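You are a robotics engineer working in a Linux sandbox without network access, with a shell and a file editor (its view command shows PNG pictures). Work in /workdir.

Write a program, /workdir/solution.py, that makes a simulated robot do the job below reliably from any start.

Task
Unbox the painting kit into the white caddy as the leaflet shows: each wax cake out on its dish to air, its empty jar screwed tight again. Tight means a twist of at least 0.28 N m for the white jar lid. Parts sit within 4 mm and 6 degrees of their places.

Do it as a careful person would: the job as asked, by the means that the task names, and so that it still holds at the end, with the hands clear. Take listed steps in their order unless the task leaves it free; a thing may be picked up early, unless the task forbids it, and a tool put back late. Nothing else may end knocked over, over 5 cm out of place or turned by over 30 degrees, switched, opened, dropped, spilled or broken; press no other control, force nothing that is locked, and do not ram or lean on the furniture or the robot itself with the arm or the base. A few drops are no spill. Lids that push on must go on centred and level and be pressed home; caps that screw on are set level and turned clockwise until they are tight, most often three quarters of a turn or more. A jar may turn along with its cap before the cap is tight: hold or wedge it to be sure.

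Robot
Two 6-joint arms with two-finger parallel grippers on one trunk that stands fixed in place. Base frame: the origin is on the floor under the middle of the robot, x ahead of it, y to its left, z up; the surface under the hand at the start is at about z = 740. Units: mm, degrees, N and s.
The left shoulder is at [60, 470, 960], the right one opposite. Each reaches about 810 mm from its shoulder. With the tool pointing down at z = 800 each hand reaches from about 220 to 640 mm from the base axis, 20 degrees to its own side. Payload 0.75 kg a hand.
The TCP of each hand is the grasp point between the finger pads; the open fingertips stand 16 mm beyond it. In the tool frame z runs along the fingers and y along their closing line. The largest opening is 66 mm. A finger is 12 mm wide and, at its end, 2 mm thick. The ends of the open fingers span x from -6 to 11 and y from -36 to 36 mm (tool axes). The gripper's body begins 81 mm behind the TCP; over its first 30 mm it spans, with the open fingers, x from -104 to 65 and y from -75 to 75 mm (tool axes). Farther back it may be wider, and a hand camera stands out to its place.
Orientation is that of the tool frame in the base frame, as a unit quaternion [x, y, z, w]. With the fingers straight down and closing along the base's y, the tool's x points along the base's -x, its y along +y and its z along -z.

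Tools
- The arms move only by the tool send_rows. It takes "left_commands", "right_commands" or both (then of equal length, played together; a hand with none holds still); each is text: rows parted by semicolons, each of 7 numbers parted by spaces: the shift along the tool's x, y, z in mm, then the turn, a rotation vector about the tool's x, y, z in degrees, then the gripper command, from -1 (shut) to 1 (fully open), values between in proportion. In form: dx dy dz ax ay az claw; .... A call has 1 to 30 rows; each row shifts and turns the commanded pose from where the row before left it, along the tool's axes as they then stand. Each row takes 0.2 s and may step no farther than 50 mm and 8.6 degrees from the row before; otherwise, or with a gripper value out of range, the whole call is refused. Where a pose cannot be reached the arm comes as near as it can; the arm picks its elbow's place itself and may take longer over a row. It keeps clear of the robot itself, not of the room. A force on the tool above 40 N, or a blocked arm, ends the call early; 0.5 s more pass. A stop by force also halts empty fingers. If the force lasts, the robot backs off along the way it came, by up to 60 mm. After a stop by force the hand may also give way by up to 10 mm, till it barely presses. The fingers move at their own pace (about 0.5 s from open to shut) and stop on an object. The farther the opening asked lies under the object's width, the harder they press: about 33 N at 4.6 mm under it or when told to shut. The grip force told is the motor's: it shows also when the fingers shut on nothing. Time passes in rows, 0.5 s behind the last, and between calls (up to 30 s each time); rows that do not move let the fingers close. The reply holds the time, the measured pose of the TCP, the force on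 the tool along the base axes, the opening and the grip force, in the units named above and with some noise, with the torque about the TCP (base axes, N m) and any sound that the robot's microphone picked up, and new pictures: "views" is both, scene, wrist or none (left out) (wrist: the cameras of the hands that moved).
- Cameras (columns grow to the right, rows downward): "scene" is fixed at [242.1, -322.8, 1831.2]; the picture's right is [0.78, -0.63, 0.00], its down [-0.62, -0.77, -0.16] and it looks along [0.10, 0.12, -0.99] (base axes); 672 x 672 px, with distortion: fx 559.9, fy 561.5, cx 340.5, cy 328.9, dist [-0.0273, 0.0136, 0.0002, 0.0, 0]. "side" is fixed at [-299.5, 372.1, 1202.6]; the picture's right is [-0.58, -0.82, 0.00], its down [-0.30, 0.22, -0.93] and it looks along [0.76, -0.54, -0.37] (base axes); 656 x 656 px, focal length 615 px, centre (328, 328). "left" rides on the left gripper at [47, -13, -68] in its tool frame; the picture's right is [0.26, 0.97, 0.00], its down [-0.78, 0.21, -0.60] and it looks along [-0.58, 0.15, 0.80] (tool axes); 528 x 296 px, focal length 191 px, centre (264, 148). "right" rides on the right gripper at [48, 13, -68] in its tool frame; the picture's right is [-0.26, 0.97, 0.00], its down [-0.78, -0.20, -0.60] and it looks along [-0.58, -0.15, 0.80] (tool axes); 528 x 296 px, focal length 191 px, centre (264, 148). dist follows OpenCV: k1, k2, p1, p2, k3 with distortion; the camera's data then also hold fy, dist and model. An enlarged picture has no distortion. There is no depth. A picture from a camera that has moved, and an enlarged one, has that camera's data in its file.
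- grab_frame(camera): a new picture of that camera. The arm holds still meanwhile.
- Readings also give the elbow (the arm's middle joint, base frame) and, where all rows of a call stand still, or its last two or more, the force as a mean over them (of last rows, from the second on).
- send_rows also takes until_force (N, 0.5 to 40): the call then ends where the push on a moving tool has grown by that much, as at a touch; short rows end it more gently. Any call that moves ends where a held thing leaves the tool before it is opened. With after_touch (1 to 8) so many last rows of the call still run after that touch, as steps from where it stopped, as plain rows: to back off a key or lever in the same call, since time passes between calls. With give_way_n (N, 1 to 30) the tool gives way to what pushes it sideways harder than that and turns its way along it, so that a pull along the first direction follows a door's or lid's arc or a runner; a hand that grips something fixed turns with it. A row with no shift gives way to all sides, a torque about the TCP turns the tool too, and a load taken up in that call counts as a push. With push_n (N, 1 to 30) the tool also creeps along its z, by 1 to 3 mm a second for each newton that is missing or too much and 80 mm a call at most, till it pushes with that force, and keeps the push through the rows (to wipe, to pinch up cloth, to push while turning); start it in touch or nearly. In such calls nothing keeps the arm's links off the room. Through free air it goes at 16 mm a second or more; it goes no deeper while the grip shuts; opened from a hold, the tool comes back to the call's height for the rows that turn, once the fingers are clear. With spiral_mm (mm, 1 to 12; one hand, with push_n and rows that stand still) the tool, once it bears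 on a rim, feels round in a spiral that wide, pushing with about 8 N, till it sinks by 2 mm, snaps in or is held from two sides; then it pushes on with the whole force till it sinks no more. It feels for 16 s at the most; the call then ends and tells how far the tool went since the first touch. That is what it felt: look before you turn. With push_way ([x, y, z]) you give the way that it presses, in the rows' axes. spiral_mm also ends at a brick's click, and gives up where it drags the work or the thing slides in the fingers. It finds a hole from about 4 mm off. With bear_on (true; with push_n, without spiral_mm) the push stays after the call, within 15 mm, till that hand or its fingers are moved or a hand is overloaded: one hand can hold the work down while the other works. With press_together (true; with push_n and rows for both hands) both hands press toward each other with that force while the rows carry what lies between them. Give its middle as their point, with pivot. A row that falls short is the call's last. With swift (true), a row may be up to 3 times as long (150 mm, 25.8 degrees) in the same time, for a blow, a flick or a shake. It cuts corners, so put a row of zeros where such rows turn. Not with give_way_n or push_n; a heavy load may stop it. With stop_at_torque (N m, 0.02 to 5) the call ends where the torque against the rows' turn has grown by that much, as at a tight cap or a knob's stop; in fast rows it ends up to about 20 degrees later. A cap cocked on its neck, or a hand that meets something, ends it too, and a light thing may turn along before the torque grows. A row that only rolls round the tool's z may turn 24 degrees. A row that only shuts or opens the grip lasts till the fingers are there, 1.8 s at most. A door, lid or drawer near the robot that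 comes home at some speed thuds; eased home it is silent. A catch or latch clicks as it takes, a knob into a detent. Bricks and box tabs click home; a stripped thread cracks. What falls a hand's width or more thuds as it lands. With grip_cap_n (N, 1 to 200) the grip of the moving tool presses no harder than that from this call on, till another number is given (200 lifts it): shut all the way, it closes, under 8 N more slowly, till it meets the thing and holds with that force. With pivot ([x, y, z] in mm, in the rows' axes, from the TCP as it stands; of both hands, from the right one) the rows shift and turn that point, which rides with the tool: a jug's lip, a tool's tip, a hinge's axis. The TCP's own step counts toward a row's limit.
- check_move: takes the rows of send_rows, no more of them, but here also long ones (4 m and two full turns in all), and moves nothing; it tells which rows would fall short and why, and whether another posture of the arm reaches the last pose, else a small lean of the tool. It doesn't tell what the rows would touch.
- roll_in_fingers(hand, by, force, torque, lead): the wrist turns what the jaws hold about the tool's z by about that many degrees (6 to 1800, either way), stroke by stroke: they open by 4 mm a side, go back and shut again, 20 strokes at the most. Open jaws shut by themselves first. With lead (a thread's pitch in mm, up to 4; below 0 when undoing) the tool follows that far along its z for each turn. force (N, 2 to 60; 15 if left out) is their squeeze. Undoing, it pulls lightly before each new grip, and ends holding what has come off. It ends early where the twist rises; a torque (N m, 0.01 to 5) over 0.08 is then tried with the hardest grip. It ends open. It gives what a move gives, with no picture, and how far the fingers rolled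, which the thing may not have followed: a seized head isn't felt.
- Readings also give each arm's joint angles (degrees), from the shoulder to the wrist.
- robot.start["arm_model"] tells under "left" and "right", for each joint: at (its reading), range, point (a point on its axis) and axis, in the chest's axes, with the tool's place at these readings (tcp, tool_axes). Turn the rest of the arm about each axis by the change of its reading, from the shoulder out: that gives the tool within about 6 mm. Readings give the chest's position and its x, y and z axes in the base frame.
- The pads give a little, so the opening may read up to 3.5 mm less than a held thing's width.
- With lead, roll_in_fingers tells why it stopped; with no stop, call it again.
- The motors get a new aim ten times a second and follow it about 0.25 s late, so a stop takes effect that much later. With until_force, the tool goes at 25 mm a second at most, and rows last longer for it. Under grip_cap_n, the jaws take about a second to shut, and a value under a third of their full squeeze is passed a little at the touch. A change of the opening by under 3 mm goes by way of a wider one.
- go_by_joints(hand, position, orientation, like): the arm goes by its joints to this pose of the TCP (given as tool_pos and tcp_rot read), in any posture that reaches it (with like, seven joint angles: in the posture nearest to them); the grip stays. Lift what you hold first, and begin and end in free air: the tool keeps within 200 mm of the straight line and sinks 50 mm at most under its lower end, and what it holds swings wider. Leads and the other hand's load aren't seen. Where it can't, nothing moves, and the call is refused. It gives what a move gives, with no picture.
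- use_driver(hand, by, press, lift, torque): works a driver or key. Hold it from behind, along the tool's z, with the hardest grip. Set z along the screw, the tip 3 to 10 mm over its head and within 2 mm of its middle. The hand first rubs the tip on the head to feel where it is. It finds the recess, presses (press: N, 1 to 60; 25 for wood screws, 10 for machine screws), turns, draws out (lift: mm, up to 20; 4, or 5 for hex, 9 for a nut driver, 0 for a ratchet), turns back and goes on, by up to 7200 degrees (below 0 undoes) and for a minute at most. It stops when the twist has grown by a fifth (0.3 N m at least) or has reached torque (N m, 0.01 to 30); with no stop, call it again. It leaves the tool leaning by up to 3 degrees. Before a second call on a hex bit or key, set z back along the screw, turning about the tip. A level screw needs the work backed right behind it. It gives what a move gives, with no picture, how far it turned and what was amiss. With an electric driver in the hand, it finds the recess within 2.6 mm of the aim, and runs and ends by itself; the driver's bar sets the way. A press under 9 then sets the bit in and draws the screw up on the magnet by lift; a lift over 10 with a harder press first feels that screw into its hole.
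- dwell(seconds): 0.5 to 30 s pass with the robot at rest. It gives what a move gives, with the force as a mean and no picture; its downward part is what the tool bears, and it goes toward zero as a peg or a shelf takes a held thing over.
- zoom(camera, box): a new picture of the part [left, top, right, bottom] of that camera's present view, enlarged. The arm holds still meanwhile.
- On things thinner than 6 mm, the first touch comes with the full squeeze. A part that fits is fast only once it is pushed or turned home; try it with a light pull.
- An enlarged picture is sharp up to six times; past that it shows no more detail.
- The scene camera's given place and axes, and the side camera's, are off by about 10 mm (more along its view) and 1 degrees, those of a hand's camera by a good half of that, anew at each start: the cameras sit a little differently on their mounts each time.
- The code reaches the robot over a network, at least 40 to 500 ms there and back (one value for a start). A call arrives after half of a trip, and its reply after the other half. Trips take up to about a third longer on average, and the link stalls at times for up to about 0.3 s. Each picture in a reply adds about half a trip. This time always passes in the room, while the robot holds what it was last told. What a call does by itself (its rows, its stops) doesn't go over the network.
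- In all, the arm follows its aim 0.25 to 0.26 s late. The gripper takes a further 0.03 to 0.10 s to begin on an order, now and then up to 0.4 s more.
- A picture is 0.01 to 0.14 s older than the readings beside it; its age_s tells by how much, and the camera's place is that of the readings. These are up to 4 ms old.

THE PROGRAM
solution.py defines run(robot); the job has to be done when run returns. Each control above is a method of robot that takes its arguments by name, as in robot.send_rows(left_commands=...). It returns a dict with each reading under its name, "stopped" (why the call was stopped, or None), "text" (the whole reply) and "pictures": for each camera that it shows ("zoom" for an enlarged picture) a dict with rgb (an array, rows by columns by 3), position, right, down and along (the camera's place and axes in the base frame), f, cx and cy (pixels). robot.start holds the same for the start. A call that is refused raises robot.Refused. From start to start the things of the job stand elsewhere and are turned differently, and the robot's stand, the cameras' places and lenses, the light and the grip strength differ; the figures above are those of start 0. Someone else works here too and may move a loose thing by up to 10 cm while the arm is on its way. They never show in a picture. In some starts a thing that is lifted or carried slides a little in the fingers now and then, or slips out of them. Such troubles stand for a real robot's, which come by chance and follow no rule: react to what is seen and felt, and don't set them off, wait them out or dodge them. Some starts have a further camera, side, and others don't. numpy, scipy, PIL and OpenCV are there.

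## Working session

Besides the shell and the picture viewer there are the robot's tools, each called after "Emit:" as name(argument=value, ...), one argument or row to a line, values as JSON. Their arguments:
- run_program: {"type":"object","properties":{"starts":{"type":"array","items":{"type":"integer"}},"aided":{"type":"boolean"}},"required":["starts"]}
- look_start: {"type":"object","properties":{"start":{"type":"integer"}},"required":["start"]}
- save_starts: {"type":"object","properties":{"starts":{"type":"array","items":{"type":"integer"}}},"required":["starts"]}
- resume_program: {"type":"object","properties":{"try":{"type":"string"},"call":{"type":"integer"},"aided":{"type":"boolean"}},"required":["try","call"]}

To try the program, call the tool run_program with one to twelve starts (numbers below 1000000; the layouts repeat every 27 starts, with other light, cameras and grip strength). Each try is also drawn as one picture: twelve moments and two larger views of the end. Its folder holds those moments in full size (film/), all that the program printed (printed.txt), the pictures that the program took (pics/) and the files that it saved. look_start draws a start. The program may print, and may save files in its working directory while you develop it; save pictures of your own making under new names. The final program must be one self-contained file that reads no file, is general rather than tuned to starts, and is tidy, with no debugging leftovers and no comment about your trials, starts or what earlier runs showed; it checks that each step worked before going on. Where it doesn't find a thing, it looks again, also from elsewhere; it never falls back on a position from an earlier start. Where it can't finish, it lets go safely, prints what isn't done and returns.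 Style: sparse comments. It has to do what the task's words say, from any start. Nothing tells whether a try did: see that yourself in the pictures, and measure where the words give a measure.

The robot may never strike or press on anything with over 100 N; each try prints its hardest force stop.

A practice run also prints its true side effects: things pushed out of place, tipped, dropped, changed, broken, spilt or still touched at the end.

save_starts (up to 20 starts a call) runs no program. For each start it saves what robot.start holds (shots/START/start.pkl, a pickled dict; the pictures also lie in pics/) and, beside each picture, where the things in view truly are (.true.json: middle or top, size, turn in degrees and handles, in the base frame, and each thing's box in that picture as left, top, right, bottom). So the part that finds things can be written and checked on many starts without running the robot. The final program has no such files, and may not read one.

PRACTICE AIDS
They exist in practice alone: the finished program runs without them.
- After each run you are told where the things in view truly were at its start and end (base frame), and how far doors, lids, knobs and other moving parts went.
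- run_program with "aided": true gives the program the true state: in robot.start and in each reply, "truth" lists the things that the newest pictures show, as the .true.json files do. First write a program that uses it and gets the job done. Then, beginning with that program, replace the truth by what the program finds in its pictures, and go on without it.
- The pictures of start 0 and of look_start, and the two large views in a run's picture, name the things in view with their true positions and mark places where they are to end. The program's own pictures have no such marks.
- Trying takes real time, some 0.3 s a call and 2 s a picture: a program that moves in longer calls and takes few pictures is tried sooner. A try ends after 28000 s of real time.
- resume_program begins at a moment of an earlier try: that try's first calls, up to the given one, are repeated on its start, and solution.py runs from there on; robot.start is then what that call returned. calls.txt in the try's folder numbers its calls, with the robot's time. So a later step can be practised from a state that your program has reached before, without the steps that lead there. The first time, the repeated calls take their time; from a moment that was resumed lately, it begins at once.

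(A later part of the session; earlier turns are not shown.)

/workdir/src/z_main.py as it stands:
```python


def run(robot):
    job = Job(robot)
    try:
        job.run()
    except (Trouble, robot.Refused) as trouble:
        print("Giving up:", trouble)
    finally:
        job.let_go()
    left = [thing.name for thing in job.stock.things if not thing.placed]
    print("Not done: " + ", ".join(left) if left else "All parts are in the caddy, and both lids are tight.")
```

```bash
cd /workdir; wc -l src/*.py exp/*.py; cat build.sh
```

```text
   172 src/a_geom.py
   211 src/b_edges.py
   163 src/c_model.py
   105 src/d_kin.py
   324 src/e_arm.py
    88 src/f_overhead.py
   223 src/g_things.py
   146 src/h_detect.py
   224 src/i_plan.py
   136 src/j_survey.py
   275 src/k_handling.py
   214 src/l_jars.py
    89 src/m_job.py
    12 src/z_main.py
    44 exp/base0.py
   102 exp/dbg.py
    26 exp/e1.py
    33 exp/e10.py
    57 exp/e11.py
    10 exp/e12.py
    24 exp/e2.py
    15 exp/e3.py
    34 exp/e4.py
    27 exp/e5.py
    32 exp/e6.py
    24 exp/e7.py
    13 exp/e8.py
    14 exp/e9.py
     5 exp/full.py
  2842 total
#!/bin/bash
# build.sh [extra files]: solution.py = src/[a-y]_*.py + extras (default src/z_main.py)
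cd /workdir; cat src/[a-y]_*.py ${@:-src/z_main.py} > solution.py
```

```bash
cd /workdir; cat src/l_jars.py src/m_job.py src/z_main.py
```

```text
# ---------------------------------------------------------------- the jars' lids

TIGHT = 0.41
PITCH = 3.0
ON_GLASS = Pose((-PAD_X, 0, -TIP - 3.5))
AXIS_POINT = ON_GLASS.inv().p


class Screwing:
    """One hand holds a jar by its lid, while the other takes the glass from below and turns it."""

    def __init__(self, hands, move):
        self.hands, self.move, self.stock, self.rig = hands, move, hands.stock, hands.rig
        self.jar, self.holder = move.thing, move.arm
        self.turner = next(arm for arm in self.rig.arms.values() if arm is not self.holder)

    def run(self):
        self.hands.make_known(self.turner)
        self.hands.pick(self.move)
        self.holder.grip(0, 200)
        self.holder.held_width = self.holder.width
        try:
            self.meet()
            cake = self.cake_inside()
            if cake:
                self.empty(cake)
            self.tighten()
        finally:
            self.withdraw()
        self.jar.tight = True
        if cake:
            raise Trouble("the %s has to be found where it fell" % cake.name)
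        self.hands.place(self.move)

    def postures(self):
        """Joint angles at which the hands face each other over the board, their fingers in line."""
        middle = self.rig.site.poses["caddy"]((-137, self.rig.from_base.p[1], 945))
        options = []
        for turn, rise, spin in itertools.product((-25, 0, 25), (5, 20), range(0, 360, 15)):
            pose = Pose(middle, about_z(90 * self.holder.side + turn) @ about_y(90 - rise) @ about_z(spin))
            lid = pose * self.holder.hold.inv()
            for flip in (0, 180):
                glass = aligned(self.jar, pose, ON_GLASS, lid * Pose(R=about_z(flip)))
                qs = [arm.joints_for(tool, exact=False) for arm, tool in ((self.holder, lid), (self.turner, glass))]
                if all(q is not None and (q > Q_LOW + 12).all() and (q < Q_HIGH - 12).all() and abs(q[4]) > 22 for q in qs):
                    options.append((sum(norm(q[3:] / (60, 70, 110)) ** 2 for q in qs), len(options), lid, glass, qs))
        if not options:
            raise Trouble("the hands cannot meet at the jar")
        return min(options)[2:]

    def glass(self, back=0.0, turn=0.0, like=None):
        """The turning hand's pose on the glass, or so far behind it."""
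        grip = Pose(-Z * back) * ON_GLASS
        pose = aligned(self.jar, self.holder.pose * self.holder.hold, grip, like or self.turner.pose) * grip.inv()
        return pose * Pose(R=about_z(turn)) * grip

    def meet(self):
        hands, holder, turner = self.hands, self.holder, self.turner
        lid, glass, (q_lid, q_glass) = self.postures()
        hands.travel(holder, holder.joints_for(lid, q_lid))
        hands.check_hold(holder, 0.4)
        turner.opening = 56
        hands.travel(turner, turner.joints_for(self.glass(115, like=glass), q_glass))
        hands.move(turner, self.glass(30, like=glass))
        self.view = self.stock.look(turner)

    def cake_inside(self):
        """The missing cake that shows through the glass, if any."""
        uv = self.view.project((self.holder.pose * self.holder.hold)(np.mgrid[-9:10:3, -9:10:3, -8:-7].reshape(3, -1).T))
        shares = {self.view.sample(uv, self.view.tint(t)).mean(): t for t in self.stock.things if isinstance(t, Cake) and t.pose is None}
        return shares[max(shares)] if shares and max(shares) > 0.35 else None

    def take_glass(self, force):
        turner = self.turner
        if turner.opening > 0:
            if norm(self.glass().p - turner.pose.p) > 6:
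                turner.settle(self.glass(22), (1.5, 2.0, 2.0), AXIS_POINT, 3)
                self.hands.move(turner, self.glass(), 5)
            turner.settle(self.glass(), (1.1, 1.2, 1.5), AXIS_POINT, 4)
        turner.grip(0, force)
        if not 34.5 < turner.width < 40.5 or not self.hands.still_holds(self.holder):
            raise Trouble("the second hand missed the jar")

    def twist(self):
        return -self.turner.torque @ self.turner.told.R[:, 2]

    def roll(self, by, step, advance=0.0, **options):
        """Turns the hand about the jar's axis; tells whether it went all the way."""
        turner, path, q = self.turner, [], self.turner.q
        start = turner.pose * ON_GLASS.inv()
        for share in np.linspace(0, 1, int(abs(by) / step) + 2)[1:]:
            q = turner.joints_for(start * Pose(Z * advance * share, about_z(by * share)) * ON_GLASS, q)
            path.append(q)
        return turner.follow(path, False, **options)

    def room(self, way):
        """How many degrees the turning hand can still roll this way."""
        return 162 + way * self.turner.side * self.turner.q[5]

    def regrip(self, way, force):
        """Lets go of the glass, rolls back as far as the wrist goes, and takes hold again."""
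        self.turner.grip(48)
        self.roll(-way * self.room(-way), 7.5)
        self.take_glass(force)

    def strain(self):
        """Twists in small steps; tells whether the twist reached its mark before the glass had turned much."""
        turner, first, readings = self.turner, self.turner.q[5], [0.0]
        while abs(turner.q[5] - first) < 14 and len(readings) < 30:
            step = 0.0 if readings[-1] > TIGHT else float(np.clip(8 * (TIGHT - readings[-1]), 0.7, 2.0))
            self.rig.send(turner.rows([turner.aim - np.eye(6)[5] * turner.side * step]), [turner])
            readings.append(self.twist())
            if min(readings[-2:]) > TIGHT - 0.04 and np.mean(readings[-2:]) > TIGHT:
                return turner.width > 34.5
        return False

    def tighten(self):
        self.take_glass(200)
        for _ in range(6):
            if self.strain():
                return
            if self.twist() < 0.2:
                self.run_down()
            self.turner.grip(48)
            if self.room(1) < 30:
                self.roll(-120, 7.5)
            self.take_glass(200)
        raise Trouble("the lid does not get tight")

    def run_down(self):
        """Screws a loose lid on with a light grip till it resists."""
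        for _ in range(4):
            if self.room(1) < 60:
                self.regrip(1, 12)
            self.turner.grip(0, 12)
            by = self.room(1)
            if not self.roll(by, 5, PITCH * by / 360, stop_at_torque=0.15):
                return

    def gap(self):
        """How far the glass has been drawn from the lid."""
        return -((self.holder.pose * self.holder.hold).inv() * self.turner.pose)(AXIS_POINT)[2]

    def unscrew(self):
        """Takes the glass off the lid; gives both arms' joint angles as they were when it came off."""
        turner = self.turner
        self.roll(self.room(1), 7.5)
        self.take_glass(200)
        for _ in range(5):
            self.roll(-20, 2.0)
            by = self.room(-1)
            self.roll(-by, 7, -PITCH * by / 360)
            if turner.width < 34.5:
                raise Trouble("the jar does not open")
            joints, before = (self.holder.q, turner.q), self.gap()
            turner.move(turner.pose * Pose(-Z * 12), 3, free=False)
            if self.gap() > before + 6:
                return joints
            turner.move(turner.true_pose(joints[1]), 3, free=False)
            self.regrip(-1, 200)
        raise Trouble("the jar does not open")

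    def pouring(self, spot):
        """Joint angles that tip the glass over a spot as low as the hand allows, and how much room they leave."""
        turner, path = self.turner, []
        points = np.vstack([hand_shape(turner.side, 38)[0][::3], ON_GLASS.inv()(cylinder(23, -15, 17).skin(8))])
        mouth, q = AXIS_POINT + Z * 12, vec(50, 40, 100, 0, -50, 0)
        for tilt in np.linspace(97, 12, 18):
            for _ in range(5):
                q[4] = 180 - tilt - q[1] - q[2] - turner.x[OFFSET][[1, 2, 4]].sum()
                tool = turner.true_pose(q)
                miss = np.r_[(spot - tool(mouth))[:2], spot[2] + 8 - tool(points)[:, 2].min()]
                q[:3] += np.linalg.solve(jacobian(turner.side, q)[:3, :3], miss)
            path.append(q.copy())
        obstacles = self.stock.planner.obstacles(self.jar)
        obstacles = obstacles[obstacles.centre[:, 2] + obstacles.half.min(1) > FLOOR + 1]
        return min(obstacles.distance(turner.true_pose(q)(points)).min() for q in path), path

    def empty(self, cake):
        """Opens the jar, tips the cake out onto the board, and sets the glass back on its lid."""
        hands, holder, turner = self.hands, self.holder, self.turner
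        spots = [self.rig.site.poses["caddy"]((-135, y, BOARD)) for y in range(-90, 91, 30)]
        room, path = max((self.pouring(s) for s in spots), key=lambda p: min(p[0], 25) - 0.01 * p[1][0][0])
        if room < 4:
            raise Trouble("there is no room to tip the %s out" % cake.name)
        q_lid, q_glass = self.unscrew()
        axis = turner.pose.R[:, 2]
        hands.move(turner, turner.pose.shifted(-40 * axis), 6)
        hands.move(holder, holder.pose.shifted(110 * axis + 40 * Z))
        apart = turner.q
        hands.travel(turner, path[0])
        turner.follow(path)
        turner.follow([path[-1]] * 5, False)
        hands.rise(turner, 70)
        hands.travel(turner, apart)
        hands.move(holder, holder.true_pose(q_lid))
        holder.settle(holder.true_pose(q_lid), (0.7, 1.5, 1.0), holder.hold.p)
        self.close(turner.true_pose(q_glass))

    def close(self, seat):
        turner = self.turner
        self.hands.move(turner, seat * Pose(-Z * 12), 6)
        turner.settle(seat * Pose(-Z * 12), (0.7, 0.7, 1.0), AXIS_POINT)
        turner.move(seat * Pose(Z * 4), 2, free=False)
        self.run_down()

    def withdraw(self):
        turner = self.turner
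        if norm(turner.q - parked(turner)) > 10:
            turner.grip(56)
            self.hands.move(turner, turner.pose * Pose(-Z * 110))
            self.hands.travel(turner, parked(turner))


# ---------------------------------------------------------------- the job

class Job:
    def __init__(self, robot):
        self.rig = Rig(robot)
        self.stock = Inventory(self.rig)
        self.hands = Handler(self.rig, self.stock)

    def begin(self):
        arms = self.rig.arms.values()
        for arm in arms:
            arm.anchor()
        if not any(self.rig.follow({arm: joint_line(arm, parked(arm)) for arm in arms}) for _ in range(2)):
            raise Trouble("the arms could not clear the view")
        if not any(self.stock.overhead.locate() for _ in range(3)):
            raise Trouble("the caddy is not to be seen")
        self.stock.survey()
        self.rig.from_base = self.stock.overhead.base_frame()

    def survey(self):
        self.hands.park()
        self.stock.survey()

    def attempt(self, step, *arguments):
        """Runs a step; if it fails, frees the hands and looks at everything afresh."""
        try:
            step(*arguments)
            return True
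        except Replan as trouble:
            self.hands.report(trouble)
            return True
        except (Trouble, self.rig.robot.Refused) as trouble:
            self.hands.report(trouble)
            self.hands.back_off()
            self.survey()
            return False

    def advance(self, thing):
        move = self.stock.planner.next_transfer(thing)
        if move is None:
            self.hands.inspect(thing)
            move = self.stock.planner.next_transfer(thing)
        if move is None:
            raise Trouble("there is no way to take the %s to its place" % thing.name)
        self.hands.transfer(move)

    def set_aside(self, thing):
        move = self.stock.planner.aside(thing, thing.pose.p) or self.stock.planner.next_transfer(thing)
        if move is None:
            raise Trouble("there is no way to lift the %s" % thing.name)
        self.hands.transfer(move)

    def find(self, thing):
        """Looks for a missing part from above, from close by, and, if it is a cake, in the jars and under the trays."""
        self.survey()
        if thing.pose is None:
            self.attempt(self.hands.sweep, thing)
        for cover in [t for t in self.stock.things if isinstance(t, (Jar, Tray)) and isinstance(thing, Cake)]:
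            for _ in range(3):
                unchecked = not cover.tight if isinstance(cover, Jar) else not cover.level
                if thing.pose is None and cover.pose is not None and unchecked and self.attempt(self.set_aside, cover):
                    self.survey()

    def put_away(self, thing):
        failures = 0
        for _ in range(12):
            if thing.pose is None:
                self.find(thing)
            if thing.placed or thing.pose is None or failures > 3:
                return
            failures += not self.attempt(self.advance, thing)

    def run(self):
        self.begin()
        for _ in range(3):
            for thing in self.stock.things:
                self.put_away(thing)
            self.survey()
            if all(thing.placed for thing in self.stock.things):
                return

    def let_go(self):
        for step in (self.hands.back_off, self.hands.park):
            try:
                step()
            except (Trouble, self.rig.robot.Refused) as trouble:
                print("Could not clear the hand:", trouble)


def run(robot):
    job = Job(robot)
    try:
        job.run()
    except (Trouble, robot.Refused) as trouble:
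        print("Giving up:", trouble)
    finally:
        job.let_go()
    left = [thing.name for thing in job.stock.things if not thing.placed]
    print("Not done: " + ", ".join(left) if left else "All parts are in the caddy, and both lids are tight.")
```

```bash
cd /workdir; cat src/k_handling.py src/e_arm.py
```

```text
# ---------------------------------------------------------------- picking up and setting down

class Replan(Trouble):
    """Things are not quite as the plan took them to be."""


def parked(arm):
    return inverse(arm.side, Pose((50, 200 * arm.side, 980), about_z(-90 * arm.side) @ DOWN))


def joint_line(arm, goal):
    return [arm.q + (goal - arm.q) * share for share in eased(np.abs(goal - arm.q).max() / 5)]


class Handler:
    def __init__(self, rig, stock):
        self.rig, self.stock, self.planner, self.active = rig, stock, stock.planner, None

    def travel(self, arm, q):
        if q is None:
            raise Trouble("the %s arm cannot reach that far" % arm.name)
        path = self.planner.route(arm, q)
        straight = [k for k, p in enumerate(path[:-1]) if abs(p[4]) < 9]
        first, last = (straight[0], straight[-1] + 1) if straight else (len(path), len(path))
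        legs = ((arm.follow, path[:first]), (lambda rest: arm.jump(rest[0]) or arm.follow(rest[:1]), path[last:]),
                (arm.follow, path[last + 1:]))
        if not all(go(leg) for go, leg in legs if leg):
            raise Trouble("the %s arm was stopped on its way" % arm.name)

    def park(self):
        if self.active:
            self.travel(self.active, parked(self.active))
            self.active = None

    def use(self, arm):
        if self.active is not arm:
            self.park()
            self.active = arm
        for attempt in range(3):
            if arm.known:
                return
            self.calibrate(arm, attempt)
        if not arm.known:
            raise Trouble("the %s hand's camera does not show the caddy" % arm.name)

    def make_known(self, arm):
        if not arm.known:
            self.use(arm)

    def within_reach(self, arm, tool):
        """Joint angles for a tool pose, drawn toward the shoulder as far as need be."""
        inward = unit((self.rig.from_base(shoulder(arm.side)) - tool.p) * (1, 1, 0))
        return next(q for q in (arm.joints_for(tool.shifted(15 * k * inward)) for k in range(30)) if q is not None and q[2] > 45)

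    def calibrate(self, arm, attempt):
        s = arm.side
        self.travel(arm, self.within_reach(arm, Pose((-70 + 20 * attempt, (60 + 25 * attempt) * s, 960), about_z(-30 * s) @ DOWN)))
        views = []
        for opening in (40, OPEN):
            arm.grip(opening)
            views.append((arm.picture((144, 70, 384, 204)), arm.width))
        if not arm.learn_mount(views):
            return
        view = self.stock.look(arm)
        if view.fixed:
            arm.gain = arm.gain * self.rig.site.colour_gain([view])
            self.travel(arm, self.within_reach(arm, Pose((-110, 120 * s, 890), about_z(-80 * s) @ about_y(10) @ DOWN)))
            self.stock.look(arm)

    def peer(self, arm, point):
        """A close view of a point, from the side of the arm's shoulder."""
        self.use(arm)
        arm.opening = OPEN
        R = about_z(heading(self.rig.from_base(shoulder(arm.side)) - point)) @ about_y(26) @ DOWN
        self.travel(arm, self.within_reach(arm, Pose(vec(*point[:2], 770) - R @ (-11, 0, 160), R)))
        return self.stock.look(arm)

    def nearer_arm(self, point):
        return min(self.rig.arms.values(), key=lambda arm: norm(self.rig.from_base(shoulder(arm.side)) - point))

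    def inspect(self, thing):
        """Takes a close look at a part and at what lies next to it."""
        view = self.peer(self.nearer_arm(thing.pose.p), thing.pose.p)
        self.examine(thing, view, 100)
        self.stock.review_neighbours(thing, view)

    def sweep(self, thing):
        """Searches the table with the hands' cameras."""
        for y, x in itertools.product((340, 170, 0, -170, -340), (-110, 110)):
            point = vec(x, y, BOARD)
            finder = self.stock.finder(self.peer(self.nearer_arm(point), point), point)
            found = finder.find(thing, ZONE[np.linalg.norm(ZONE - point, axis=1) < 175], 6)
            if found and found[0].quality > 0.62:
                return self.stock.note(thing, found[0])

    def move(self, arm, target, step=12.0):
        if not arm.move(target, step):
            raise Trouble("the %s hand was stopped" % arm.name)

    def holds(self, arm, width):
        return max(width - 4.5, 0.4 * width) < arm.width < width + 3.5

    def pick(self, move):
        arm, thing, grip, tool = move.arm, move.thing, move.grip, move.pick.tool
        self.use(arm)
        arm.opening = move.pick.opening
        planned = thing.pose
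        self.travel(arm, arm.joints_for(tool.shifted(way_in(tool) * hover_height(thing, planned, tool)), move.pick.q))
        for stage in range(2):
            self.examine(thing, self.stock.look(arm), 100 if stage == 0 else 10)
            if stage == 0 and self.stock.is_home(thing):
                thing.placed = True
                raise Replan("the %s is in its place already" % thing.name)
            if norm(thing.pose.p - planned.p) > 3 or angle(thing.pose.R[:, 2], planned.R[:, 2]) > 4 or (
                    thing.period and angle(thing.pose.R[:, 0] * np.sign(thing.pose.R[:, 0] @ planned.R[:, 0]), planned.R[:, 0]) > 4):
                raise Replan("the %s is not where it was thought to be" % thing.name)
            tool = aligned(thing, thing.pose, grip.pose, tool)
            if stage == 0:
                over = tool.shifted(way_in(tool) * (hover_height(thing, planned, tool) - 21))
                self.move(arm, over)
                arm.settle(over, (1.3, 3.0, 1.5), PAD_POINT, 3)
                self.move(arm, tool, 5)
            arm.settle(tool, (2.0, 2.0, 2.0) if stage == 0 else (1.1, 1.0, 1.5), PAD_POINT, 3)
        arm.grip(0, thing.squeeze)
        if not self.holds(arm, grip.width):
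            arm.grip(move.pick.opening)
            raise Trouble("the fingers missed the %s" % thing.name)
        arm.load, arm.hold = thing, centred(thing, arm.pose.inv() * thing.pose, grip)
        arm.held_width, arm.origin, thing.placed = arm.width, thing.pose if thing.level else None, False
        way = self.planner.lift_way(thing, self.planner.obstacles(thing))[0]
        self.move(arm, arm.pose.shifted(way * 30), 7)

    def examine(self, thing, view, reach):
        sighting = self.stock.seek(thing, view, reach)
        if sighting.quality < 0.45:
            thing.pose = None
            raise Trouble("the %s is not to be seen" % thing.name)
        self.stock.note(thing, sighting)

    def still_holds(self, arm):
        return arm.width > arm.held_width - np.clip(0.25 * arm.held_width, 1.0, 8.0)

    def check_hold(self, arm, margin=0.3):
        """Looks where the hand is, and how the part sits in it; a slide must fit better by the margin to be believed."""
        thing = arm.load
        view = self.stock.look(arm)
        if not self.still_holds(arm):
            raise Trouble("the %s slipped out of the fingers" % thing.name)
        tool, around = view.tool, self.planner.obstacles(thing)
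        pose = tool * arm.hold
        axes = np.kron(np.eye(2), tool.R)

        def fit(start, shift, lean):
            cov = axes @ np.diag(vec(shift, 0.2, shift, 0.4, lean, 0.4) ** 2) @ axes.T
            return Sighting(thing, view, around, start, without_spin(thing, start.R, cov), 2.0 + shift)

        best = fit(pose, 0.5, 0.35)
        if best.quality < 0.92 - margin:
            starts = [pose.nudged(axes @ vec(x, 0, z, 0, a, 0)) for x, z, a in SLIDES]
            other = max((fit(s, 3, 4) for s in starts), key=lambda s: s.quality)
            best = other if other.quality > best.quality + margin else best
        if best.quality > 0.4:
            arm.hold = tool.inv() * best.pose
        view.sighting = best
        return view

    def place(self, move):
        arm, thing, goal = move.arm, move.thing, move.goal
        sink = thing.sink if move.final else 0.0
        down = -goal.R[2] * thing.depth(goal.R)

        def tool_at(height):
            return aligned(thing, goal.shifted(Z * height), arm.hold.inv(), move.drop.tool)

        self.travel(arm, arm.joints_for(tool_at(sink + 24), move.drop.q))
        if not self.stock.shows_caddy(self.check_hold(arm)) and move.final:
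            raise Trouble("the caddy is not where it was")
        for shift, margin in ((0, 0.3), (0, 0.12), (1.4, 0.12), (-1.4, 0.12), (2.8, 0.12), (-2.8, 0.12)):
            self.move(arm, tool_at(sink + 7), 7)
            self.check_hold(arm, margin)
            tips = min(tool_at(0)(finger_section(s, arm.width, 0))[:, 2].min() for s in (1, -1))
            last = max(0.3, goal(down)[2] + sink + 1.0 - tips)
            target = tool_at(last).shifted(shift * unit(np.cross(arm.pose.R[:, 1], Z)))
            if arm.ease_in(target, arm.hold(down), sink - last, thing.play if move.final else 2.0):
                break
            if not self.still_holds(arm):
                raise Trouble("the %s slipped out of the fingers" % thing.name)
            if (arm.pose * arm.hold)(down)[2] - goal(down)[2] < (0.4 * sink if move.final else 8):
                break
            self.move(arm, tool_at(sink + 14), 7)
        else:
            raise Trouble("the %s does not go into its place" % thing.name)
        self.release(arm, move.drop.opening, goal)
        sighting = self.stock.seek(thing, self.stock.look(arm), 40)
        self.stock.note(thing, sighting)
        if sighting.quality < 0.4:
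            thing.pose = None
            raise Trouble("the %s is not where it was put" % thing.name)
        thing.placed = self.stock.is_home(thing)

    def release(self, arm, opening, pose):
        thing = arm.load
        arm.grip(opening)
        arm.load, thing.pose, thing.level = None, aligned(thing, pose, Pose(), arm.pose * arm.hold), True
        self.move(arm, arm.pose.shifted(way_in(arm.pose) * hover_height(thing, pose, arm.pose)), 8)

    def report(self, trouble):
        print("Trying again:", trouble)

    def rise(self, arm, height):
        for step in (height, height / 3):
            try:
                return arm.move(arm.pose.shifted(way_in(arm.pose) * step), 8)
            except Trouble:
                continue

    def set_down(self, arm):
        """Puts what the hand holds back where it came from, or else on a free spot."""
        thing = arm.load
        obstacles, grip = self.planner.obstacles(thing), Grip(Z, 0, 0, arm.width + 1)
        grip.pose = arm.hold.inv()
        spots = [s for lean in thing.leans[:1] + thing.lying for s in self.planner.free_spots(thing, obstacles, lean, True)]
        stops = [(self.planner.stop(arm, thing, spot, grip, obstacles, 60), spot) for spot in [arm.origin] + spots if spot]
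        stops = [(stop.cost + 10 * (spot is not arm.origin), k, stop, spot) for k, (stop, spot) in enumerate(stops) if stop]
        if not stops:
            raise Trouble("there is no room to set the %s down" % thing.name)
        stop, spot = min(stops)[2:]
        self.place(Transfer(thing, arm, grip, stop, spot, stop, False))

    def back_off(self):
        """Leaves the working hand empty and clear of things."""
        arm = self.active
        for attempt in range(3):
            if arm is None or arm.load is None or not self.still_holds(arm):
                break
            try:
                if arm.pose.p[2] < 850:
                    self.rise(arm, 30)
                return self.set_down(arm)
            except Trouble as trouble:
                self.report(trouble)
        if arm is not None:
            if arm.load is not None and self.still_holds(arm):
                self.lower_till_touch(arm)
            if arm.load is not None:
                arm.load.pose, arm.load = None, None
            if arm.opening < arm.width + 1:
                arm.grip(arm.width + 10)
            self.rise(arm, 35)

    def lower_till_touch(self, arm):
        drop = (arm.pose * arm.hold)(arm.load.solids.skin(10))[:, 2].min() - BOARD
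        try:
            arm.move(arm.pose.shifted(-Z * drop), 5, free=False, until_force=9)
        except Trouble as trouble:
            self.report(trouble)

    def transfer(self, move):
        if isinstance(move.thing, Jar) and not move.thing.tight and move.grip.tilt < 60:
            return Screwing(self, move).run()
        self.pick(move)
        self.place(move)


PAD_POINT = (PAD_X, 0, TIP - 5)
SLIDES = [(x, z, a) for x, z in ((0, 0), (5, 0), (-5, 0), (0, 5), (0, -4)) for a in (0, 12, -12)]


def centred(thing, hold, grip):
    """A part's pose in the tool frame once the fingers have squared it up."""
    meant = aligned(thing, Pose(), grip.pose, hold.inv()).inv()
    turn = swing(hold.R @ meant.R[1], Y)
    return Pose((hold.p[0], meant.p[1], hold.p[2]), turn @ hold.R)


# ---------------------------------------------------------------- one arm: where it truly is, and how to move it

BASE, OFFSET, GIVE, STRETCH, PAD, MOUNT, LOCAL = (slice(a, b) for a, b in zip((0, 6, 12, 18, 20, 23, 29), (6, 12, 18, 20, 23, 29, 35)))
LOCAL_SPREAD = vec(0.7, 0.7, 0.7, 0.2, 0.2, 0.3)
MODEL_SPREAD = np.r_[14, 14, 3, 0.3, 0.3, 1.2, 1, 1, 1, 3, 2, 2, 0.01, 0.15, 0.3, 0.6, 0.8, 0.01, 0.7, 0.7, 0.6, 0.6, 0.6,
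                     7, 7, 7, 0.6, 0.6, 0.6, LOCAL_SPREAD]
OPEN = 66.0
LEARNING = vec(0.5, 0.5, 0.3, 0.4, 0.3, 0.4)
LEAST_MOVE = vec(0.03, 0.12, 0.1, 0.08, 0.06, 0.15)


class Arm:
    """The readings come from the motors; a Kalman filter fed by the hand's camera turns them into true poses."""

    def __init__(self, rig, name):
        self.rig, self.name, self.side = rig, name, SIDE[name]
        self.x, self.P = np.zeros(len(MODEL_SPREAD)), np.diag(MODEL_SPREAD ** 2)
        self.q, self.opening, self.cap = None, OPEN, None
        self.read(rig.robot.start)
        self.aim = self.q.copy()
        self.lead = np.array([[-0.17, -1.8, -0.5, -0.15, -0.3, -0.15], [0.17, -0.4, -0.1, 0.15, 0.0, 0.15]])
        self.mount = self.told.inv() * View(rig.robot.start["pictures"][name]).told
        self.known, self.gain = False, 1.0
        self.load, self.hold, self.held_width, self.origin = None, None, 0.0, None

    def read(self, reply):
        key = self.name + "_"
        if key + "tool_pos" not in reply:
            return
        self.told = Pose(reply[key + "tool_pos"], Rotation.from_quat(reply[key + "tcp_rot"]).as_matrix())
        self.width, self.force = reply[key + "gripper_width"], np.array(reply[key + "ft_force"])
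        self.torque = np.array(reply[key + "ft_torque"])
        q = np.delete(np.array(reply[key + "joint angles"], float), 2)
        J = jacobian(self.side, q)
        q = q + np.linalg.solve(J.T @ J + 0.5 * np.eye(6), J.T @ self.told.minus(chain(self.side, q)[0]))
        if self.q is not None:
            keep = np.exp(-norm(J @ (q - self.q) * vec(1, 1, 1, 3, 3, 3)) / 150 - 0.002)
            self.x[LOCAL] *= keep
            self.P[LOCAL] *= keep
            self.P[:, LOCAL] *= keep
            self.P[LOCAL, LOCAL] += np.diag(LOCAL_SPREAD ** 2) * (1 - keep ** 2)
        self.q = q

    def true_pose(self, q, x=None):
        x = self.x if x is None else x
        tool = chain(self.side, q + x[OFFSET] + x[GIVE] * gravity_torques(self.side, q), x[STRETCH])[0] * Pose(x[PAD])
        pivot = Pose(shoulder(self.side))
        return (self.rig.from_base * pivot.nudged(x[BASE]) * pivot.inv() * tool).nudged(x[LOCAL])

    def camera_pose(self, x=None):
        x = self.x if x is None else x
        return self.true_pose(self.q, x) * self.mount.nudged(x[MOUNT])

    @property
    def pose(self):
        return self.true_pose(self.q)

    def joints_for(self, pose, near=None, exact=True):
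        """Joint readings at which the tool truly has this pose, or None."""
        pivot = Pose(shoulder(self.side))
        to_arm = (self.rig.from_base * pivot.nudged(self.x[BASE]) * pivot.inv()).inv()
        q = inverse(self.side, to_arm * pose * Pose(-self.x[PAD]), None if near is None else near + self.x[OFFSET])
        if q is None:
            return None
        q = q - self.x[OFFSET]
        for _ in range(2 * exact):
            J = jacobian(self.side, q + self.x[OFFSET])
            miss = pose.minus(self.true_pose(q))
            q = q + np.linalg.solve(J.T @ J + 0.002 * np.eye(6), J.T @ np.r_[to_arm.R @ miss[:3], to_arm.R @ miss[3:]])
        return q

    # -- seeing

    def picture(self, box=None):
        if box is None:
            pic = self.rig.call("grab_frame", camera=self.name)["pictures"][self.name]
        else:
            pic = self.rig.call("zoom", camera=self.name, box=[int(round(b)) for b in box])["pictures"]["zoom"]
        return self.place_view(View(pic, self.gain))

    def place_view(self, view):
        view.pose, view.tool, view.shade = self.camera_pose(), self.pose, 1.0
        view.hidden = finger_mask(view, view.tool, self.width)
        return view

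    def camera_slopes(self):
        now = self.camera_pose()
        return np.stack([self.camera_pose(self.x + 0.01 * d).minus(now) / 0.01 for d in np.eye(len(self.x))], 1)

    def absorb(self, H, change, cov):
        """Updates the filter, given the change and the remaining covariance of the quantity H x."""
        before = H @ self.P @ H.T
        gain = self.P @ H.T @ np.linalg.inv(before)
        self.x = self.x + gain @ change
        self.P = self.P - gain @ (before - cov) @ gain.T
        return gain

    def fix(self, view):
        """Corrects the hand's pose by the fixed things in a fresh view; tells whether that worked."""
        H = self.camera_slopes()
        spread = H @ self.P @ H.T
        site, fit = self.rig.site, None
        if self.known:
            doubt = np.sqrt(np.trace(spread[3:, 3:])) / 57 + np.sqrt(np.trace(spread[:3, :3])) / 120
            first = float(np.clip(1.5 * doubt * view.f, 3, 12))
            fit = site.fit_camera(view, spread, (first, 0.6 * first + 0.8, 2.5, 2))
        if fit is None or fit.share < 0.55:
            wide = site.search_camera(view, spread + np.diag(vec(3, 3, 3, 1, 1, 1) ** 2), 3.0 if self.known else 10.0)
            if wide and wide.share > 0.6 and wide.count > 150:
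                fit = site.fit_camera(view, spread, (2.5, 2), wide.x)
        good = fit is not None and fit.share >= 0.55 and fit.count >= (25 if self.known else 150)
        if good:
            seen = view.pose.nudged(fit.x)
            gain = self.absorb(H, fit.x, fit.cov)
            self.x = self.x + gain @ seen.minus(self.camera_pose())
            self.known = True
        self.place_view(view)
        return good

    def look(self, box=None):
        view = self.picture(box)
        view.fixed = self.fix(view)
        return view

    def learn_mount(self, views):
        """Finds the camera's place on the hand from the fingertips; views are (view, opening)."""
        mount = self.mount
        grid = np.arange(-19.5, 19.6, 1.5)
        shifts = np.stack(np.meshgrid(grid, grid, grid), -1).reshape(-1, 3)
        score = np.zeros(len(shifts))
        for view, width in views:
            view.hidden[:] = 0
            e = finger_edges(width, np.zeros(3), 12)[::3]
            light = cv2.GaussianBlur(np.clip(view.img.mean(2), 45, 110), (0, 0), 2)
            n, uv = image_normals(view, e, mount)[2], view.project(e.p[None] - shifts[:, None], mount)
            score += (view.sample(uv + 5 * n, light) - view.sample(uv - 5 * n, light)).sum(1)
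        x = np.r_[shifts[score.argmax()], 0, 0, 0]
        spread = self.P[MOUNT, MOUNT]
        for length, reaches in ((12, (12, 8, 6, 4)), (26, (6, 4, 3, 2, 2))):
            edges = [finger_edges(width, mount.p + x[:3], length) for _, width in views]
            fit = fit_edges(lambda x: [(v, e, mount.nudged(x), True) for (v, _), e in zip(views, edges)], x, spread, reaches,
                            self.x[MOUNT], noise=2.0)
            x = fit.x
        if fit.share > 0.55:
            self.absorb(np.eye(len(self.x))[MOUNT], x - self.x[MOUNT], fit.cov)
        return fit.share > 0.55

    # -- moving

    def rows(self, aims):
        """Rows that take the commanded pose through these joint angles."""
        rows, before = [], chain(self.side, self.aim)[0]
        for aim in aims:
            after = chain(self.side, aim)[0]
            step = before.inv() * after
            rows.append(" ".join("%.4f" % v for v in (*step.p, *rotvec(step.R), self.opening / 33 - 1)))
            before, self.aim = after, aim
        return {self.name + "_commands": ";".join(rows)}

    def leads(self, q):
        """How far a command must run ahead of each joint to turn it backward or forward."""
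        return self.lead * vec(1, max(gravity_torques(self.side, q)[1], 2.0) / 7.5, 1, 1, 1, 1)

    def aims_along(self, path):
        """Commands for a path of joint angles, and the way that each joint turns last."""
        aims, before, lead, way = [], self.q, self.aim - self.q, np.zeros(6)
        for q in path:
            moves = np.abs(q - before) > 0.9 * LEAST_MOVE
            way = np.where(moves, np.sign(q - before), way)
            low, high = self.leads(q)
            lead = np.where(way > 0, high, np.where(way < 0, low, np.clip(lead, 0.8 * low + 0.2 * high, 0.2 * low + 0.8 * high)))
            aim, last = np.clip(q + lead, Q_LOW + 0.5, Q_HIGH - 0.5), aims[-1] if aims else self.aim
            step = chain(self.side, aim)[0].minus(chain(self.side, last)[0])
            count = int(max(norm(step[:3]) / 46, norm(step[3:]) / 8.0)) + 1
            aims += [last + (aim - last) * (k + 1) / count for k in range(count)]
            before = np.where(moves, q, before)
        return aims, way

    def learn_leads(self, goal, way):
        for j in np.flatnonzero(way):
            self.lead[int(way[j] > 0), j] += LEARNING[j] * np.clip(goal[j] - self.q[j], -0.8, 0.8)
        self.lead = np.clip(self.lead, -3.5, 1.5)
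        middle = self.lead.mean(0)
        self.lead = np.array([np.minimum(self.lead[0], middle), np.maximum(self.lead[1], middle)])

    def jump(self, q):
        """Goes to joint angles in one call, if the robot finds a way; unlike rows, this sets the wrist's branch."""
        aim = np.clip(q + self.leads(q).mean(0), Q_LOW + 0.5, Q_HIGH - 0.5)
        pose = chain(self.side, aim)[0]
        try:
            reply = self.rig.call("go_by_joints", hand=self.name, position=pose.p.tolist(), like=np.insert(aim, 2, 0).tolist(),
                                  orientation=Rotation.from_matrix(pose.R).as_quat().tolist())
        except self.rig.robot.Refused:
            return False
        self.aim = self.q.copy() if reply["stopped"] else aim
        return not reply["stopped"]

    def anchor(self):
        """Sets the commanded pose to where the arm stands, after the robot has changed it by itself."""
        if not self.jump(self.q):
            self.aim = self.q.copy()

    def follow(self, path, free=True, **options):
        return self.rig.follow({self: path}, free, **options)

    def line(self, target, step=12.0, turn=4.0, start=None):
        """Joint angles along a straight line to a true pose."""
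        q = self.q if start is None else start
        start = self.true_pose(q)
        gap = target.minus(start)
        path = []
        for share in eased(max(norm(gap[:3]) / step, norm(gap[3:]) / turn)):
            q = self.joints_for(start.toward(target, share), q)
            if q is None or (q < Q_LOW).any() or (q > Q_HIGH).any():
                raise Trouble("the %s arm cannot reach that far" % self.name)
            path.append(q)
        return path

    def move(self, target, step=12.0, **options):
        return self.follow(self.line(target, step), **options)

    def slopes(self, point):
        now = self.pose * Pose(point)
        return np.stack([(self.true_pose(self.q + 0.01 * d) * Pose(point)).minus(now) / 0.01 for d in np.eye(6)], 1)

    def settle(self, target, within=(0.6, 2.5, 1.0), point=(0, 0, 0), tries=6):
        """Trims the pose till a point of the tool is within tolerances sideways, in height and in angle."""
        weights = 1 / np.repeat(within, (2, 1, 3))
        for attempt in range(tries + 1):
            miss = (target * Pose(point)).minus(self.pose * Pose(point)) * weights
            error = max(norm(miss[:2]), abs(miss[2]), norm(miss[3:]))
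            if error < 1 or attempt == tries:
                return error
            J = self.slopes(point) * weights[:, None]
            stiff = vec(1, 2, 1, 0.6, 0.6, 0.3) / max(error, 1)
            for _ in range(3):
                dq = np.linalg.solve(J.T @ J + np.diag(stiff ** 2), J.T @ miss)
                stiff = np.where(np.abs(dq) < LEAST_MOVE, 1e3, stiff)
            self.follow([self.q + dq * share for share in eased(np.abs(dq).max() / 1.5)])

    def ease_in(self, target, point, depth, play):
        """Lowers a point of the tool to a target that lies so deep in a hollow; tells whether it got there.

        It goes in short steps and steers all the while, so that a part that bears lightly on the rim slides in.
        """
        way, ahead, waits, stalls = np.zeros(6), 0.0, 0, 0
        slack = np.eye(6)[1] * max(self.q[1] + self.leads(self.q)[1, 1] - 0.15 - self.aim[1], 0)
        while stalls < 7 and waits < 30:
            before = self.pose * Pose(point)
            miss = (target * Pose(point)).minus(before)
            left, inside = -miss[2], -miss[2] < depth - 2.5
            if left < 0.9 or (inside and left < 2.5 and ahead > 1.8):
                return True
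            drop = min(left, 6.0 if inside else 2.2)
            if depth < left < depth + 3.5 and norm(miss[:2]) > 1.6 * play and waits < 3:
                drop = 0.4
            waits += drop < 1
            drop = float(np.clip(2.6 + 0.3 * stalls + 3 * inside - ahead, 0, drop)) * (self.force[2] < 11)
            J = self.slopes(point)
            dq = np.linalg.solve(J.T @ J + 0.01 * np.eye(6), J.T @ np.r_[np.clip(0.7 * miss[:2], -2, 2), -drop, 0.3 * miss[3:]])
            turned = (np.sign(dq) != way) & (np.abs(dq) > vec(0.03, NEVER, 0.12, NEVER, NEVER, NEVER))
            way = np.where(turned, np.sign(dq), way)
            aim = np.where(turned, self.q + np.where(dq > 0, *self.leads(self.q)[::-1]), self.aim) + dq + slack
            slack = 0.0
            if not self.rig.send(self.rows([aim]), [self]):
                return False
            sunk = before.p[2] - self.pose(point)[2]
            ahead = max(ahead + drop - sunk, 0.0)
            stalls += ahead > 1.8 and sunk < 0.5
        return False

    def grip(self, opening, force=None):
        options = {} if force in (None, self.cap) else {"grip_cap_n": force}
        self.opening, self.cap = float(np.clip(opening, 0, OPEN)), force or self.cap
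        return self.rig.call("send_rows", **self.rows([self.aim]), **options)


def eased(steps):
    """Shares of a way of so many steps that starts and ends gently."""
    count = int(np.ceil(steps))
    if count < 2:
        return [1.0]
    t = (np.arange(count + 2) + 1.0) / (count + 2)
    return 0.35 * t + 0.65 * (3 - 2 * t) * t * t


class Rig:
    """The robot, its two arms, and the way from the base frame to the work frame."""

    def __init__(self, robot):
        self.robot, self.from_base, self.site, self.arms = robot, Pose(), Site(), {}
        self.arms = {name: Arm(self, name) for name in SIDE}

    def call(self, control, **arguments):
        reply = getattr(self.robot, control)(**arguments)
        for arm in self.arms.values():
            arm.read(reply)
        return reply

    def send(self, rows, arms, **options):
        reply = self.call("send_rows", **rows, **options)
        if reply["stopped"] or "out of reach" in reply["text"]:
            for arm in arms:
                arm.anchor()
            return False
        return True

    def follow(self, paths, free=True, **options):
        """Moves arms through their paths of joint angles; tells whether they went all the way."""
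        plans = {arm: arm.aims_along(path) for arm, path in paths.items()}
        count = max(len(aims) for aims, _ in plans.values())
        count += count > 6 and free
        for k in range(0, count, 30):
            rows = {}
            for arm, (aims, _) in plans.items():
                rows.update(arm.rows((aims + aims[-1:] * count)[k:min(k + 30, count)]))
            if not self.send(rows, paths, **options):
                return False
        for arm, (_, way) in plans.items():
            if free:
                arm.learn_leads(paths[arm][-1], way)
        return True
```

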